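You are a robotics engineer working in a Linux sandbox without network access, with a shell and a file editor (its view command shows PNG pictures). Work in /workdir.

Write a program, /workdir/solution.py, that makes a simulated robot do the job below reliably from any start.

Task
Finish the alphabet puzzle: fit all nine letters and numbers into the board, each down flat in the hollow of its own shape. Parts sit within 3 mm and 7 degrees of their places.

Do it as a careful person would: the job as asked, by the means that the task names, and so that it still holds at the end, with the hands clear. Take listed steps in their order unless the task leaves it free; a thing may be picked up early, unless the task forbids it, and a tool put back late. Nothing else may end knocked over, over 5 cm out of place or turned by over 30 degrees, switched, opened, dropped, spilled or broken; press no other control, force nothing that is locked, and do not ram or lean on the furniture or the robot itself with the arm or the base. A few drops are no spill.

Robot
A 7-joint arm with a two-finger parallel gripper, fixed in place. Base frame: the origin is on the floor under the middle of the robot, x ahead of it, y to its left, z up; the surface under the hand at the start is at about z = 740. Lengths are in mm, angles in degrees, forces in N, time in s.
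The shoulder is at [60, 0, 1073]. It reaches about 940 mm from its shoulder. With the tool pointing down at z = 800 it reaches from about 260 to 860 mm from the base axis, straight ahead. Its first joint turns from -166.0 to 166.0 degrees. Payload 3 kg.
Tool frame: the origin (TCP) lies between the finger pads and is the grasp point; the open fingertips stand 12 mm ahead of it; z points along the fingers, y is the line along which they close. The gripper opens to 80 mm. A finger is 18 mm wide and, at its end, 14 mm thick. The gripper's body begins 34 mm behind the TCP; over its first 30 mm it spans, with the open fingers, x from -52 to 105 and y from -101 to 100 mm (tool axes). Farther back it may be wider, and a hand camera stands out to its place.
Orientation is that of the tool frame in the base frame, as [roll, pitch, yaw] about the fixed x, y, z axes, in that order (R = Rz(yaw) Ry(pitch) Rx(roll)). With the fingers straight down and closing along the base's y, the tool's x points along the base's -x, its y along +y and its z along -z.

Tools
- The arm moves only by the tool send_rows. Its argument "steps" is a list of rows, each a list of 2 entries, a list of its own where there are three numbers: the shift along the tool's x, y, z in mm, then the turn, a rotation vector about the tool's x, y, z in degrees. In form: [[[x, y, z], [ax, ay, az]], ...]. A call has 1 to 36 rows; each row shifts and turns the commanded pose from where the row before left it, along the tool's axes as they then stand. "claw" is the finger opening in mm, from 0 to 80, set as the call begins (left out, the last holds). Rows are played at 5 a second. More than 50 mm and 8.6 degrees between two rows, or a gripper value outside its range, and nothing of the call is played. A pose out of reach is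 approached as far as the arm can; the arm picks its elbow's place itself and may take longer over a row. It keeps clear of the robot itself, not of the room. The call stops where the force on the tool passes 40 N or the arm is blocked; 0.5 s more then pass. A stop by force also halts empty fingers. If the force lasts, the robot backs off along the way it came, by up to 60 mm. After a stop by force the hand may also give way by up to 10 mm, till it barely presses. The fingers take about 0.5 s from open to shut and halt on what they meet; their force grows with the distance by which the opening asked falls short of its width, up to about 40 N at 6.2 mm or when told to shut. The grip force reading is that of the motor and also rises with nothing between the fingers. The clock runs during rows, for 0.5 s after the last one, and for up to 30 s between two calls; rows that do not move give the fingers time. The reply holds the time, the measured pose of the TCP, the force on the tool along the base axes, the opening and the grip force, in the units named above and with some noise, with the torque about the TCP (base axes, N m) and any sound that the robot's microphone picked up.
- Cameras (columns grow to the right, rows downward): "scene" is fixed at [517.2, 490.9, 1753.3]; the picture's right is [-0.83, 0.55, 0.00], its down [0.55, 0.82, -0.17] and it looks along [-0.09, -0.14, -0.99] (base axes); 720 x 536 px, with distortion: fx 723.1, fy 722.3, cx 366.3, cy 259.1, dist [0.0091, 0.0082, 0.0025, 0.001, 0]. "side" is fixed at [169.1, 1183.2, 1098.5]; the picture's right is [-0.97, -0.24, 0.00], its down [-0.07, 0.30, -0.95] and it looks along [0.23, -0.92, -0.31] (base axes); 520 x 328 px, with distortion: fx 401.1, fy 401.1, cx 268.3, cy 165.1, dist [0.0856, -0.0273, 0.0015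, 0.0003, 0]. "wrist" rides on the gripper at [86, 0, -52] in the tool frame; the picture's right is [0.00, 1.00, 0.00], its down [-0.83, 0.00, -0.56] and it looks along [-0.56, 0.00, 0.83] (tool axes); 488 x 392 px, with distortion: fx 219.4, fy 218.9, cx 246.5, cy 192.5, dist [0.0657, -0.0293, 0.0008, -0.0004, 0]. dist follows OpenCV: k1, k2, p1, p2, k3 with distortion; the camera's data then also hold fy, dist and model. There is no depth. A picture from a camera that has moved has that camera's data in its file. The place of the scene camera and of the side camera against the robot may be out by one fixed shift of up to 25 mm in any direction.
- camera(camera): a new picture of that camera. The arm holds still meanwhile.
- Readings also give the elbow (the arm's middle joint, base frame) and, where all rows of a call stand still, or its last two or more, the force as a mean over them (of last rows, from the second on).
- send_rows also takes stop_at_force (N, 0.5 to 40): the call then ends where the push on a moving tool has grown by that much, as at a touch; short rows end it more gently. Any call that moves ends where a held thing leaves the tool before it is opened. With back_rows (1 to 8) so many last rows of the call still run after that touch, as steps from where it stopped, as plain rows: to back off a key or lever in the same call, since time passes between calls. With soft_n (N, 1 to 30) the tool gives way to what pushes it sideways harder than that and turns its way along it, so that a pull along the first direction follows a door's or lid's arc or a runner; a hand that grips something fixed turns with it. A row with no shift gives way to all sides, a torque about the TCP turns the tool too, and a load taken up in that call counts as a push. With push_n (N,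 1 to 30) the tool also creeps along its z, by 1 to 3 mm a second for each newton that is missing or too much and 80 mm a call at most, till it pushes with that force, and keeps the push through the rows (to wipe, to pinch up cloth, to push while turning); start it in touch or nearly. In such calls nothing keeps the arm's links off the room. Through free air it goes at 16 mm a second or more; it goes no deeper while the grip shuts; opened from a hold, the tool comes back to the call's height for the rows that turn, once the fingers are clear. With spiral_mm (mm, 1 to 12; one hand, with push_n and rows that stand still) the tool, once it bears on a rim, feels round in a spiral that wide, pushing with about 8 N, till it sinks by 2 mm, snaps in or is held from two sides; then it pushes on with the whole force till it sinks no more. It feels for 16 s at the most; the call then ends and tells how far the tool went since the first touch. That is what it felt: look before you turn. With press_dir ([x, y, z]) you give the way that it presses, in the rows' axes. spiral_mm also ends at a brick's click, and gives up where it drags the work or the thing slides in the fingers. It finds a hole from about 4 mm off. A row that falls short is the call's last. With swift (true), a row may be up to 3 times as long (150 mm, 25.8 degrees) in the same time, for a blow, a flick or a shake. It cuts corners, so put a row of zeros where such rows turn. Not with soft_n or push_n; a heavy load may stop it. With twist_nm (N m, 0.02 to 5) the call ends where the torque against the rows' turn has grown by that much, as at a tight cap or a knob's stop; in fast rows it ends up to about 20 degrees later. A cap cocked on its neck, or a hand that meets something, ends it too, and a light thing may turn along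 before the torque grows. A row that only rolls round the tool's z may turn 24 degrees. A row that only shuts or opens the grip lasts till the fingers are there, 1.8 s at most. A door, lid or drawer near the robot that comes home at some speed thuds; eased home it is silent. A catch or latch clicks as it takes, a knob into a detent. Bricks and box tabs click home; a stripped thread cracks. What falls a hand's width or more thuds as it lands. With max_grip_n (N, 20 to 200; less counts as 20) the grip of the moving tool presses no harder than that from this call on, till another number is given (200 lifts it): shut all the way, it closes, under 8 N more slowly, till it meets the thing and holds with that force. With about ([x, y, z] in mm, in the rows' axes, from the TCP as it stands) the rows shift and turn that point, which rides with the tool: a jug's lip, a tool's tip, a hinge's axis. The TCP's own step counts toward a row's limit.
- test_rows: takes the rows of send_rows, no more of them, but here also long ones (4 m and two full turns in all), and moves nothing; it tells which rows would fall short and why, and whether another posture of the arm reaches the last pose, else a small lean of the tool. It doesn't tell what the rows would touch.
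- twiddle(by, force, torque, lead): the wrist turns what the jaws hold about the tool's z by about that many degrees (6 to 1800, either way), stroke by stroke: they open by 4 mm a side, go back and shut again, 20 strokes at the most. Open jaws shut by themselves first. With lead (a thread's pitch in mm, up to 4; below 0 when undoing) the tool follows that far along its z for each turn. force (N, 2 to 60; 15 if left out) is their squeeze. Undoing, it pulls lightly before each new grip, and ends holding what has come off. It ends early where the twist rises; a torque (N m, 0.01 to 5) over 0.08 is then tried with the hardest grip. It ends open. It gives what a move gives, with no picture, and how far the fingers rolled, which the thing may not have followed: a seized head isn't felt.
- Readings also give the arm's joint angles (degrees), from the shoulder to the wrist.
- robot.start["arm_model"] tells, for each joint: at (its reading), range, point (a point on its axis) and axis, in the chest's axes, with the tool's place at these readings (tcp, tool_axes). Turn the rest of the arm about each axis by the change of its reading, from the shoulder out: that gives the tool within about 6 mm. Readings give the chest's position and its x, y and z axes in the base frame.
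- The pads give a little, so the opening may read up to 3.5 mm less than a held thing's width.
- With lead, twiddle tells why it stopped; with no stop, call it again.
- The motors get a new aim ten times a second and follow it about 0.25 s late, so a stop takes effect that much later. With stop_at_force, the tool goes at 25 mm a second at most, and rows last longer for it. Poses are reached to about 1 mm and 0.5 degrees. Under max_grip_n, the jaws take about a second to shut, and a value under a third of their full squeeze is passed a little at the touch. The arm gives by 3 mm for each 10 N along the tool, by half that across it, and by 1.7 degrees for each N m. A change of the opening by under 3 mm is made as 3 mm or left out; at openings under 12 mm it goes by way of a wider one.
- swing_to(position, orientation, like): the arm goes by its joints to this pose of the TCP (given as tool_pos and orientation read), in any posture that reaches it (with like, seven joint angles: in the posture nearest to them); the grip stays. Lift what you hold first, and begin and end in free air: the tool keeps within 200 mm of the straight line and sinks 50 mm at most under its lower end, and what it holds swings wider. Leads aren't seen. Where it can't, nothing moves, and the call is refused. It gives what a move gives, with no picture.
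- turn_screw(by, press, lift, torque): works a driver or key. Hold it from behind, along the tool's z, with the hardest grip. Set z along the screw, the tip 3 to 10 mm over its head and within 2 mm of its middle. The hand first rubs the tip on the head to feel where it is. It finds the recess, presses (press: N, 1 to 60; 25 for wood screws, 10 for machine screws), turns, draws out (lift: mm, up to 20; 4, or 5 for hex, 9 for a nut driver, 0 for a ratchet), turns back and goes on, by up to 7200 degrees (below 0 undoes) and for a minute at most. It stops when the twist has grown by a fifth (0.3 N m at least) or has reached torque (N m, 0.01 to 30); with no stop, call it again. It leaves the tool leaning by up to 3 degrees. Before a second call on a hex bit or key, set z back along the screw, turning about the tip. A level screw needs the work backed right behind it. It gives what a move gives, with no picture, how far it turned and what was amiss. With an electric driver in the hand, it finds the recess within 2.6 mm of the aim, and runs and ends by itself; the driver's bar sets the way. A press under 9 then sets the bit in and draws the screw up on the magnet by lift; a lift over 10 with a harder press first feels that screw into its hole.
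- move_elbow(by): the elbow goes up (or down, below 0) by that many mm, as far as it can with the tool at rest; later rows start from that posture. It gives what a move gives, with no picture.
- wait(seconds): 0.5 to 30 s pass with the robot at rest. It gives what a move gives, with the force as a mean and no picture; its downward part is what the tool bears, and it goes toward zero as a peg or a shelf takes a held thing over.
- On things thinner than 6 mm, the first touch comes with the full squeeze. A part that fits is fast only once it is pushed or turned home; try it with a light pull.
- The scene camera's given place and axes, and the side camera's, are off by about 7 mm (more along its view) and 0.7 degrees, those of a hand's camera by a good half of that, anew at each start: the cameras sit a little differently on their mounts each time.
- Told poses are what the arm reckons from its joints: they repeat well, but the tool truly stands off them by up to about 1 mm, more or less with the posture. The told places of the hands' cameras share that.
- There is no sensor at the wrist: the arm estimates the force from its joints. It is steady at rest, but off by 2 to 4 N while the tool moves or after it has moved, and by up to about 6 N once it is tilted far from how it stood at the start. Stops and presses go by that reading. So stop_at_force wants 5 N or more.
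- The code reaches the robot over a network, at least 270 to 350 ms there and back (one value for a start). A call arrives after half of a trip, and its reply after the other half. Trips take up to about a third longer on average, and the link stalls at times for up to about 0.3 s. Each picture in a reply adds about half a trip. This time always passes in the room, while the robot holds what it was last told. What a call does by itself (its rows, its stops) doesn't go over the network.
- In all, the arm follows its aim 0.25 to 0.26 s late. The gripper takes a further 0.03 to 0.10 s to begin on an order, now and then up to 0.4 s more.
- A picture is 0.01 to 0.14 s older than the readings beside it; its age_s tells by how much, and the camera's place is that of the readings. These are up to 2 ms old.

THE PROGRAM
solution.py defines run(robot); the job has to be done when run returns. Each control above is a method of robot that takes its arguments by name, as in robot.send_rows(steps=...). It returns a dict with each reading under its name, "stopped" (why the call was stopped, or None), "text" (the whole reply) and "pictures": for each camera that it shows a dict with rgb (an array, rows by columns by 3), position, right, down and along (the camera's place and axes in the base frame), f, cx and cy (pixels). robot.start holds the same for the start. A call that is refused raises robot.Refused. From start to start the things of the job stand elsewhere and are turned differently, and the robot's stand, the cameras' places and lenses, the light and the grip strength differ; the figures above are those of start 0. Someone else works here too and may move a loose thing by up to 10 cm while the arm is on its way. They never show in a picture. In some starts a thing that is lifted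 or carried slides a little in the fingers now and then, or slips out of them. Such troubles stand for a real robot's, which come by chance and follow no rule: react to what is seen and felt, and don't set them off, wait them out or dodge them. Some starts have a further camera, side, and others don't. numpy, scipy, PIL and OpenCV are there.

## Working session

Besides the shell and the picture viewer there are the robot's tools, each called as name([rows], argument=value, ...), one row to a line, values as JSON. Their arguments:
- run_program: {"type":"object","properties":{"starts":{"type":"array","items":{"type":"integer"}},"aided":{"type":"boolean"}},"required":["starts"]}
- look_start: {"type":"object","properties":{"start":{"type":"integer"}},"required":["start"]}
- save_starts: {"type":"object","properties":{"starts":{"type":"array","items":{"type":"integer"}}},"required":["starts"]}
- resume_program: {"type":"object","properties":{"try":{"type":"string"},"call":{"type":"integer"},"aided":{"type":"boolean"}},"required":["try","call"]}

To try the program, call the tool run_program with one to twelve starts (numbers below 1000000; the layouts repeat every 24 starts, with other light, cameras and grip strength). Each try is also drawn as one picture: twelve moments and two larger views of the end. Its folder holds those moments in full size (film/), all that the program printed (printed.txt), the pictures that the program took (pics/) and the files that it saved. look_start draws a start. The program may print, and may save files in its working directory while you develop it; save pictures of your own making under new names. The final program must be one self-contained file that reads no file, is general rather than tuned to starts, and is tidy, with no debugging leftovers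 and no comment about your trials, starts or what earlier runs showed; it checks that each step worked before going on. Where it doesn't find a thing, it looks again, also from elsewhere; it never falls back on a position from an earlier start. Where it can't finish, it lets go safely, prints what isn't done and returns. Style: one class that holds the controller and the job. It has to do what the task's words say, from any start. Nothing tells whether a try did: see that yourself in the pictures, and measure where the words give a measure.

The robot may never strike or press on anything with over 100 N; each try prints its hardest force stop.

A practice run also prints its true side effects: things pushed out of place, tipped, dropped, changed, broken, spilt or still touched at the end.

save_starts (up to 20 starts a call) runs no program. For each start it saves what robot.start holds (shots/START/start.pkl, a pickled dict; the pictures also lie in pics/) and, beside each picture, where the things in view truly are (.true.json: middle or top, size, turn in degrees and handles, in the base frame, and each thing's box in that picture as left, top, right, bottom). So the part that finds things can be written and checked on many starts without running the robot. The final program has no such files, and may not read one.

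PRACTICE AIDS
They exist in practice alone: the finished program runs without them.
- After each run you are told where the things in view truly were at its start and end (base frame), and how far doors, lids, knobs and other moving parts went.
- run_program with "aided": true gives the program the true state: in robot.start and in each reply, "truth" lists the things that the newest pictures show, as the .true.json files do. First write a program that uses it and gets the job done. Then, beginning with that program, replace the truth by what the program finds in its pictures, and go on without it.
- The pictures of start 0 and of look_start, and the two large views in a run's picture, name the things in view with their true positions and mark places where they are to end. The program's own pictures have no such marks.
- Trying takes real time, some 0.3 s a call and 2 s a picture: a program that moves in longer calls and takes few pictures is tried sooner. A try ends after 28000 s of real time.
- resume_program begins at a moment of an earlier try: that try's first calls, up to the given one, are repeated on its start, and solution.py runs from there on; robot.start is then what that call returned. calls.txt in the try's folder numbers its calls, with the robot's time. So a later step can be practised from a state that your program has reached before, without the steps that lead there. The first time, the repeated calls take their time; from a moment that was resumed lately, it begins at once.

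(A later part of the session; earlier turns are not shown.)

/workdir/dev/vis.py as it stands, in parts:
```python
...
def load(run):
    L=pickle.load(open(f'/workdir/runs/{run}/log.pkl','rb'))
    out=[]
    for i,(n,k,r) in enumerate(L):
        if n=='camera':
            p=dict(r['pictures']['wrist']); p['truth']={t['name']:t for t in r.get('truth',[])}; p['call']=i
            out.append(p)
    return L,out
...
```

View /tmp/a.png

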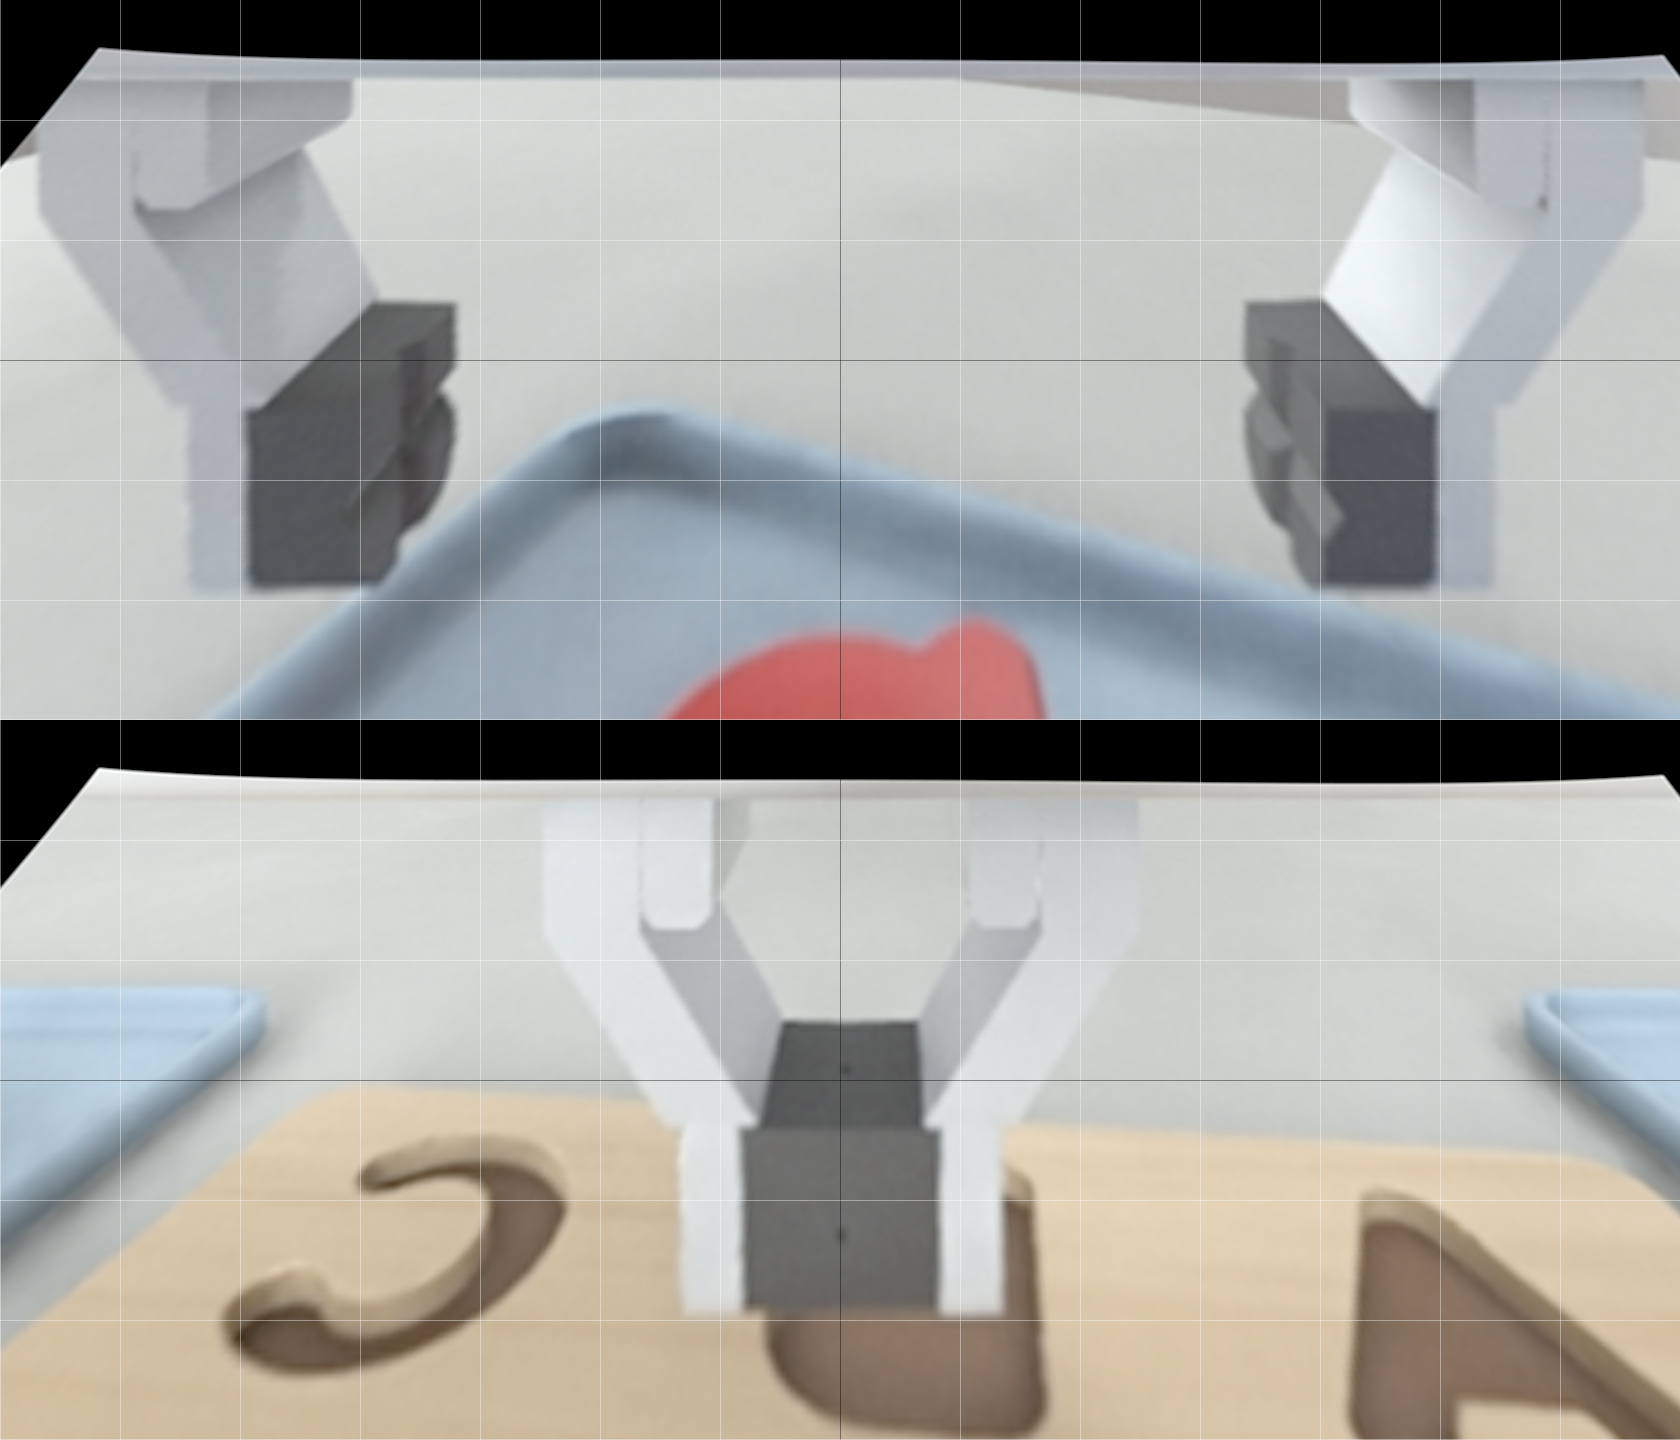

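run_program(starts=[2], aided=true)

```text
start 2: the program ran to its end; ended at 140 s after 121 calls; force stops 0; side effects: none; picture: runs/006_start2/film.png
truly, at the start (base frame, mm): puzzle board middle [434.0, 503.0, 747.0], turned -46.0 degrees; pink capital letter middle [653.0, 399.0, 753.0], turned -74.0 degrees; yellow capital letter middle [238.0, 600.0, 753.0], turned -24.0 degrees; green capital letter middle [283.0, 778.0, 753.0], turned 96.0 degrees; red small letter middle [659.0, 259.0, 753.0], turned 26.0 degrees; orange small letter middle [172.0, 665.0, 753.0], turned -94.0 degrees; blue small letter middle [588.0, 317.0, 753.0], turned -149.0 degrees; purple number middle [261.0, 690.0, 753.0], turned 31.0 degrees; blue number middle [725.0, 342.0, 753.0], turned -14.0 degrees; red number middle [349.0, 715.0, 753.0], turned -64.0 degrees; puzzle tray middle [662.0, 336.0, 746.0], turned -39.0 degrees
truly, at the end (base frame, mm): puzzle board middle [434.0, 503.0, 747.0], turned -46.0 degrees; pink capital letter middle [653.0, 399.0, 753.0], turned -74.0 degrees; yellow capital letter middle [238.0, 600.0, 753.0], turned -24.0 degrees; green capital letter middle [283.0, 778.0, 753.0], turned 96.0 degrees; red small letter middle [659.0, 259.0, 753.0], turned 26.0 degrees; orange small letter middle [172.0, 665.0, 753.0], turned -94.0 degrees; blue small letter middle [588.0, 317.0, 753.0], turned -149.0 degrees; purple number middle [261.0, 690.0, 753.0], turned 31.0 degrees; blue number middle [725.0, 342.0, 753.0], turned -14.0 degrees; red number middle [349.0, 715.0, 753.0], turned -64.0 degrees; puzzle tray middle [260.0, 689.0, 746.0], turned -44.0 degrees; puzzle tray middle [662.0, 336.0, 746.0], turned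 -39.0 degrees
0.01]; grip_width: 80.1; grasp_force: 0.1; joint angles: [49.1, 28.9, -0.3, 126.4, -29.0, -3.7, -155.0]; elbow: [207.9, 170.2, 1310.0]; joints allow a turn about the tool's z of: [360.0, -90.0]; chest position: [0.1, -0.3, 1072.8]; chest axes: [[1.0, 0.0, -0.0001], [0.0, 1.0, 0 [] 1.1s
   err [ 0.5 -0.9 -0.6] [-0.38  0.   -0.03]
send_rows {} 5 | clock: 134.8; tool_pos: [537.1, 641.7, 799.9]; orientation: [-179.7, -27.9, 53.3]; contact_force: [-0.3, 0.4, 1.1]; ft_torque: [-0.08, 0.03, 0.0]; grip_width: 80.1; grasp_force: 0.1; joint angles: [43.8, 57.9, 10.5, 80.9, -23.0, 14.9, -165.3]; elbow: [274.0, 226.0, 1172.1]; joints allow a turn about the tool's z of: [330.0, -60.0]; chest position: [0.0, -0.2, 1072.8]; chest axes: [[1.0, 0.0, 0.0], [0.0, 1.0, 0.0], [0 [] 0.8s
   err [-0.24 -0.29 -0.1 ] [ 0.27 -0.1   0.06]
camera {'camera': 'side'} 0 | taken ['side'] 0.8s
send_rows {} 1 | clock: 136.5; tool_pos: [561.5, 674.1, 800.4]; orientation: [-179.9, -27.9, 53.4]; contact_force: [0.2, -1.0, 0.5]; ft_torque: [-0.07, 0.07, -0.04]; grip_width: 80.1; grasp_force: 0.1; joint angles: [44.4, 66.2, 12.6, 65.0, -21.9, 22.7, -168.5]; elbow: [277.1, 237.9, 1127.1]; joints allow a turn about the tool's z of: [320.0, -50.0]; chest position: [0.0, -0.2, 1072.8]; chest axes: [[1.0, 0.0, 0.0], [0.0, 1.0, 0.0],  [] 0.5s
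   err [0.29 0.02 0.4 ] [ 0.12 -0.1  -0.03]
camera {'camera': 'side'} 0 | taken ['side'] 0.4s
send_rows {} 1 | clock: 138.2; tool_pos: [569.6, 686.4, 799.9]; orientation: [179.9, -28.1, 53.1]; contact_force: [0.1, -0.8, 0.9]; ft_torque: [-0.07, 0.06, 0.0]; grip_width: 80.1; grasp_force: 0.1; joint angles: [45.3, 70.1, 12.9, 57.6, -21.4, 25.9, -169.2]; elbow: [274.9, 243.9, 1105.0]; joints allow a turn about the tool's z of: [320.0, -50.0]; chest position: [0.0, -0.1, 1072.8]; chest axes: [[1.0, 0.0, 0.0], [0.0, 1.0, -0.0001], [] 0.5s
   err [-0.56  0.28 -0.1 ] [-0.23  0.1   0.24]
camera {'camera': 'side'} 0 | taken ['side'] 0.5s
send_rows {} 1 | clock: 139.7; tool_pos: [576.4, 693.9, 799.5]; orientation: [179.9, -28.2, 53.6]; contact_force: [-1.5, -0.8, 1.5]; ft_torque: [0.05, -0.03, -0.03]; grip_width: 80.1; grasp_force: 0.1; joint angles: [45.7, 73.5, 13.8, 51.3, -20.8, 28.7, -171.3]; elbow: [274.1, 246.9, 1086.1]; joints allow a turn about the tool's z of: [320.0, -40.0]; chest position: [0.0, -0.2, 1072.8]; chest axes: [[1.0, 0.0, 0.0], [0.0, 1.0, 0.0],  [] 0.5s
   err [ 0.27 -0.25 -0.5 ] [ 0.01  0.2  -0.2 ]
camera {'camera': 'side'} 0 | taken ['side'] 0.5s
```

```bash
cd /workdir/dev; python3 -c "
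from model import *
L,P=load('005_start1')
ims=[cv2.resize(p['rgb'][200:340,170:310,::-1],None,fx=4,fy=4,interpolation=cv2.INTER_CUBIC) for p in P[117:120]]
L=pickle.load(open('../runs/006_start2/log.pkl','rb'))
S=[r['pictures']['side']['rgb'][...,::-1] for n,k,r in L if n=='camera']
cv2.imwrite('/tmp/a.png',np.vstack([np.hstack(ims),cv2.resize(S[-1],(1680,1060),interpolation=cv2.INTER_CUBIC)]))
prev=None
for n,k,r in L[:66]:
    if 'tool_pos' not in r: continue
    p=np.array(r['tool_pos']);R=Rot.from_euler('xyz',r['orientation'],degrees=True).as_matrix()
    if prev is not None:
        st=np.array(k.get('steps',[[[0,0,0],[0,0,0]]])).sum(0)
        if abs(st).max()<50: 
            dm=np.r_[prev[1].T@(p-prev[0]),np.degrees(Rot.from_matrix(prev[1].T@R).as_rotvec())]
            print(n[:6],st.ravel()[[0,1,2,5]],'miss',dm-st.ravel(),r['contact_force'],r['elbow'][2],k.get('stop_at_force',''))
        else: print('--')
    prev=(p,R)
"; grep TEST ../runs/006_start2/printed.txt | grep -B1 short | cut -c1-250
```

```text
--
wait [0 0 0 0] miss [ 0.56  0.09  0.3  -0.1  -0.1   0.1 ] [-0.2, -0.2, 1.6] 1288.9 
send_r [ 0.16 -0.28  0.   -0.46] miss [ 0.16 -0.46  0.3   0.    0.    0.46] [-0.2, -0.1, 1.6] 1288.9 
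send_r [-0.58  0.38  0.    0.41] miss [ 0.36  0.16 -0.3   0.   -0.   -0.51] [-0.1, -1.1, 1.3] 1288.9 
send_r [0.13 0.28 0.   0.04] miss [-0.13 -0.28  0.    0.    0.   -0.04] [-0.3, -1.0, 1.4] 1288.9 
send_r [ 0.52  0.38  0.   -0.5 ] miss [-1.05  0.76  0.09 -0.   -0.   -0.  ] [-0.3, -1.9, 1.5] 1288.9 
send_r [ 0.43 -0.56  0.    0.23] miss [0.5  0.13 0.2  0.   0.   0.27] [-0.6, -2.2, -0.3] 1288.9 
send_r [-0.39  0.44  0.    0.04] miss [ 0.43 -0.72 -0.3   0.    0.   -0.04] [-0.7, -2.2, -0.4] 1288.9 
send_r [-0.24 -0.09  0.   -0.47] miss [ 0.24  0.09  0.1  -0.   -0.   -0.03] [-0.3, -1.8, 0.2] 1288.9 
send_r [-0.45  0.2   0.    0.15] miss [-0.88  0.52  0.1   0.    0.   -0.15] [0.2, -1.3, 0.4] 1288.0 
send_r [0 0 0 0] miss [ 0.08 -0.06 -0.1   0.    0.    0.  ] [0.3, -1.3, 0.6] 1287.9 
send_r [0 0 0 0] miss [0. 0. 0. 0. 0. 0.] [0.2, -1.3, 0.6] 1287.9 
send_r [0 0 2 0] miss [ 0.02 -0.13  0.    0.    0.    0.  ] [1.1, -0.8, 0.4] 1287.0 
send_r [0 0 2 0] miss [ 0.08 -0.05  0.4   0.    0.    0.  ] [0.0, -0.5, 0.4] 1285.9 
send_r [0 0 2 0] miss [-0.08  0.06 -1.    0.    0.    0.  ] [0.7, 0.3, 2.3] 1285.9 
send_r [0 0 2 0] miss [ 0.08 -0.05  0.3   0.    0.    0.  ] [0.9, -1.2, -0.2] 1284.0 
send_r [0 0 8 0] miss [0.24 0.37 0.3  0.   0.   0.  ] [-0.8, -0.9, 1.2] 1280.0 
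send_r [0 0 8 0] miss [-0.16  0.16 -0.1   0.    0.    0.  ] [0.1, 0.8, 0.8] 1276.1 
send_r [0 0 8 0] miss [-0.04 -0.18  0.    0.    0.    0.  ] [-0.5, -0.1, 0.3] 1272.1 6
send_r [0 0 8 0] miss [-0.04 -0.18 -0.2   0.    0.    0.  ] [0.9, 0.3, 0.9] 1267.0 6
send_r [  0   0 -40   0] miss [ 0.46 -0.42  0.7   0.    0.    0.  ] [1.4, 0.5, 0.2] 1288.9 
move_e [0 0 0 0] miss [-0.4   0.29 -0.3   0.    0.    0.  ] [1.7, -0.1, -0.2] 1287.9 
--
wait [0 0 0 0] miss [-0.14 -0.27 -0.1   0.1   0.   -0.  ] [-0.3, -1.7, 0.6] 1213.1 
send_r [ 0.14 -0.14  0.    0.5 ] miss [-0.23  0.19  0.1   0.   -0.    0.1 ] [-0.5, -1.6, -0.1] 1213.1 
send_r [0.58 0.22 0.   0.15] miss [ 0.46  0.24 -0.2   0.    0.   -0.15] [-0.1, -1.7, 0.1] 1214.0 
send_r [ 0.23 -0.13  0.   -0.36] miss [-0.36  0.09  0.   -0.    0.    0.26] [-0.4, -1.7, -0.4] 1214.0 
send_r [ 0.27  0.03  0.   -0.19] miss [-0.27 -0.03  0.    0.    0.    0.19] [-0.6, -1.4, -0.3] 1214.0 
send_r [-0.02  0.47  0.    0.43] miss [ 0.02 -0.47  0.    0.    0.   -0.43] [-0.4, -1.8, -0.1] 1214.0 
send_r [-0.17  0.09  0.   -0.18] miss [ 0.17 -0.09  0.    0.    0.    0.18] [-0.3, -1.6, -0.1] 1214.0 
send_r [ 0.11 -0.19  0.   -0.11] miss [-0.11  0.19  0.    0.    0.    0.11] [-0.5, -1.5, -0.1] 1214.0 
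send_r [ 0.47 -0.33  0.    0.12] miss [-0.47  0.33  0.    0.    0.   -0.12] [-0.4, -1.5, -0.1] 1214.0 
send_r [0 0 0 0] miss [0. 0. 0. 0. 0. 0.] [-0.6, -1.7, -0.2] 1214.0 
send_r [0 0 0 0] miss [0. 0. 0. 0. 0. 0.] [-0.4, -1.6, -0.3] 1214.0 
send_r [0 0 2 0] miss [ 0.39 -0.78  0.2  -0.1  -0.    0.  ] [-2.1, -0.7, -0.2] 1211.8 
send_r [0 0 2 0] miss [-0.03  0.13 -0.1   0.1   0.   -0.  ] [-0.3, -0.4, 1.9] 1211.1 
send_r [0 0 2 0] miss [ 0.   -0.23 -0.2   0.    0.    0.  ] [0.4, -0.9, 1.4] 1210.0 
send_r [0 0 2 0] miss [0.1  0.17 0.   0.   0.   0.  ] [-0.5, -0.3, 1.0] 1209.0 
send_r [0 0 8 0] miss [-0.48  0.7  -0.39  0.    0.    0.  ] [-0.1, -0.8, 1.7] 1205.2 
send_r [0 0 8 0] miss [ 0.32  0.27  1.   -0.1  -0.    0.1 ] [1.0, -0.5, 2.0] 1200.9 
send_r [0 0 8 0] miss [ 0.16 -0.44 -0.6   0.1   0.   -0.  ] [-0.1, -0.4, 1.2] 1195.8 6
send_r [0 0 8 0] miss [ 0.22  0.1  -0.3   0.    0.    0.  ] [0.2, 0.1, 1.2] 1191.9 6
send_r [  0   0 -40   0] miss [-0.08 -0.27  0.7  -0.    0.1  -0.1 ] [-0.4, -0.6, 0.0] 1213.0 
move_e [0 0 0 0] miss [-0.12  0.41 -0.3   0.   -0.1   0.1 ] [-0.3, 0.3, 1.4] 1229.0 
--
wait [0 0 0 0] miss [ 0.04  0.19  0.1   0.1   0.   -0.2 ] [1.5, -2.0, 0.9] 1308.0 
send_r [-0.5   0.4   0.    0.29] miss [-0.16  0.36 -0.29  0.    0.   -0.29] [-0.2, -0.9, 0.3] 1308.0 
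send_r [-0.31  0.45  0.   -0.44] miss [ 0.39 -0.57 -0.    0.    0.    0.44] [-0.3, -1.1, 0.2] 1308.0 
send_r [-0.2  -0.42  0.   -0.05] miss [0.2  0.42 0.   0.   0.   0.05] [-0.6, -1.0, 0.3] 1308.0 
send_r [ 0.36 -0.32  0.   -0.45] miss [-0.54 -0.05  0.1  -0.    0.   -0.15] [-0.1, -1.4, -0.1] 1308.0 
send_r [-0.11 -0.36  0.   -0.41] miss [ 0.11  0.36  0.1  -0.    0.    0.01] [-0.2, -1.3, 0.5] 1308.0 
send_r [ 0.1  -0.24  0.    0.17] miss [-0.19  0.26 -0.1   0.    0.   -0.17] [-0.2, -1.2, 0.4] 1308.0 
send_r [-0.36  0.53  0.   -0.13] miss [ 0.36 -0.53  0.    0.    0.    0.13] [-0.3, -1.2, 0.5] 1308.0 
send_r [-0.47  0.15  0.    0.43] miss [-0.31 -0.    0.2   0.   -0.    0.07] [0.4, 0.6, -0.3] 1308.0 
send_r [0 0 0 0] miss [ 0.22  0.06 -0.2  -0.    0.   -0.1 ] [1.1, 0.7, 0.0] 1308.0 
send_r [0 0 0 0] miss [ 0.  -0.   0.1  0.  -0.   0.1] [1.0, 0.6, -0.2] 1308.0 
send_r [0 0 2 0] miss [-0.23 -0.17  0.1   0.    0.    0.  ] [1.4, 1.0, 1.1] 1307.0 
send_r [0 0 2 0] miss [ 0.16 -0.25  0.1   0.    0.    0.  ] [2.1, 0.4, 2.2] 1306.0 
send_r [0 0 2 0] miss [-0.1   0.01 -0.3   0.    0.    0.  ] [0.1, -0.4, 1.1] 1305.0 
send_r [0 0 2 0] miss [0.02 0.08 0.3  0.   0.   0.  ] [-0.5, -1.1, 0.2] 1303.8 
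send_r [0 0 8 0] miss [-0.61  0.38  0.2   0.    0.    0.  ] [0.2, -0.9, 0.2] 1300.0 
send_r [0 0 8 0] miss [ 0.05 -0.37 -0.3   0.    0.    0.  ] [-0.2, -1.1, 2.2] 1296.1 
send_r [0 0 8 0] miss [ 0.35  0.08 -0.4   0.    0.    0.  ] [-0.1, -0.8, 0.8] 1291.2 6
send_r [0 0 8 0] miss [ 0.09 -0.17 -0.    0.    0.    0.  ] [0.6, -1.4, 1.9] 1287.2 6
send_r [  0   0 -40   0] miss [ 0.07 -0.06  0.4  -0.   -0.1  -0.1 ] [0.6, 0.3, -0.3] 1308.0 
TEST 0 0 800 every row is in reach
TEST 0 0 810 would fall short: row 1 (row 1: the arm is stretched; short by 10.0 mm and 0.0 degrees; no clear posture reaches the last pose from here; it does with the tool turned by [24.0, -18.0, 0.0] degrees about the base axes)
--
TEST 180 0 800 every row is in reach
TEST 180 0 810 would fall short: row 1 (row 1: the arm is stretched; short by 11.0 mm and 0.0 degrees; no clear posture reaches the last pose from here; it does with the tool turned by [24.0, -18.0, 0.0] degrees about the base axes)
--
TEST 180 15 840 every row is in reach
TEST 180 15 850 would fall short: row 1 (row 1: the arm is stretched; short by 4.0 mm and 0.0 degrees; no clear posture reaches the last pose from here)
--
TEST 90 0 800 every row is in reach
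TEST 90 0 810 would fall short: row 1 (row 1: the arm is stretched; short by 10.0 mm and 0.0 degrees; no clear posture reaches the last pose from here; it does with the tool turned by [24.0, -18.0, 0.0] degrees about the base axes)
```

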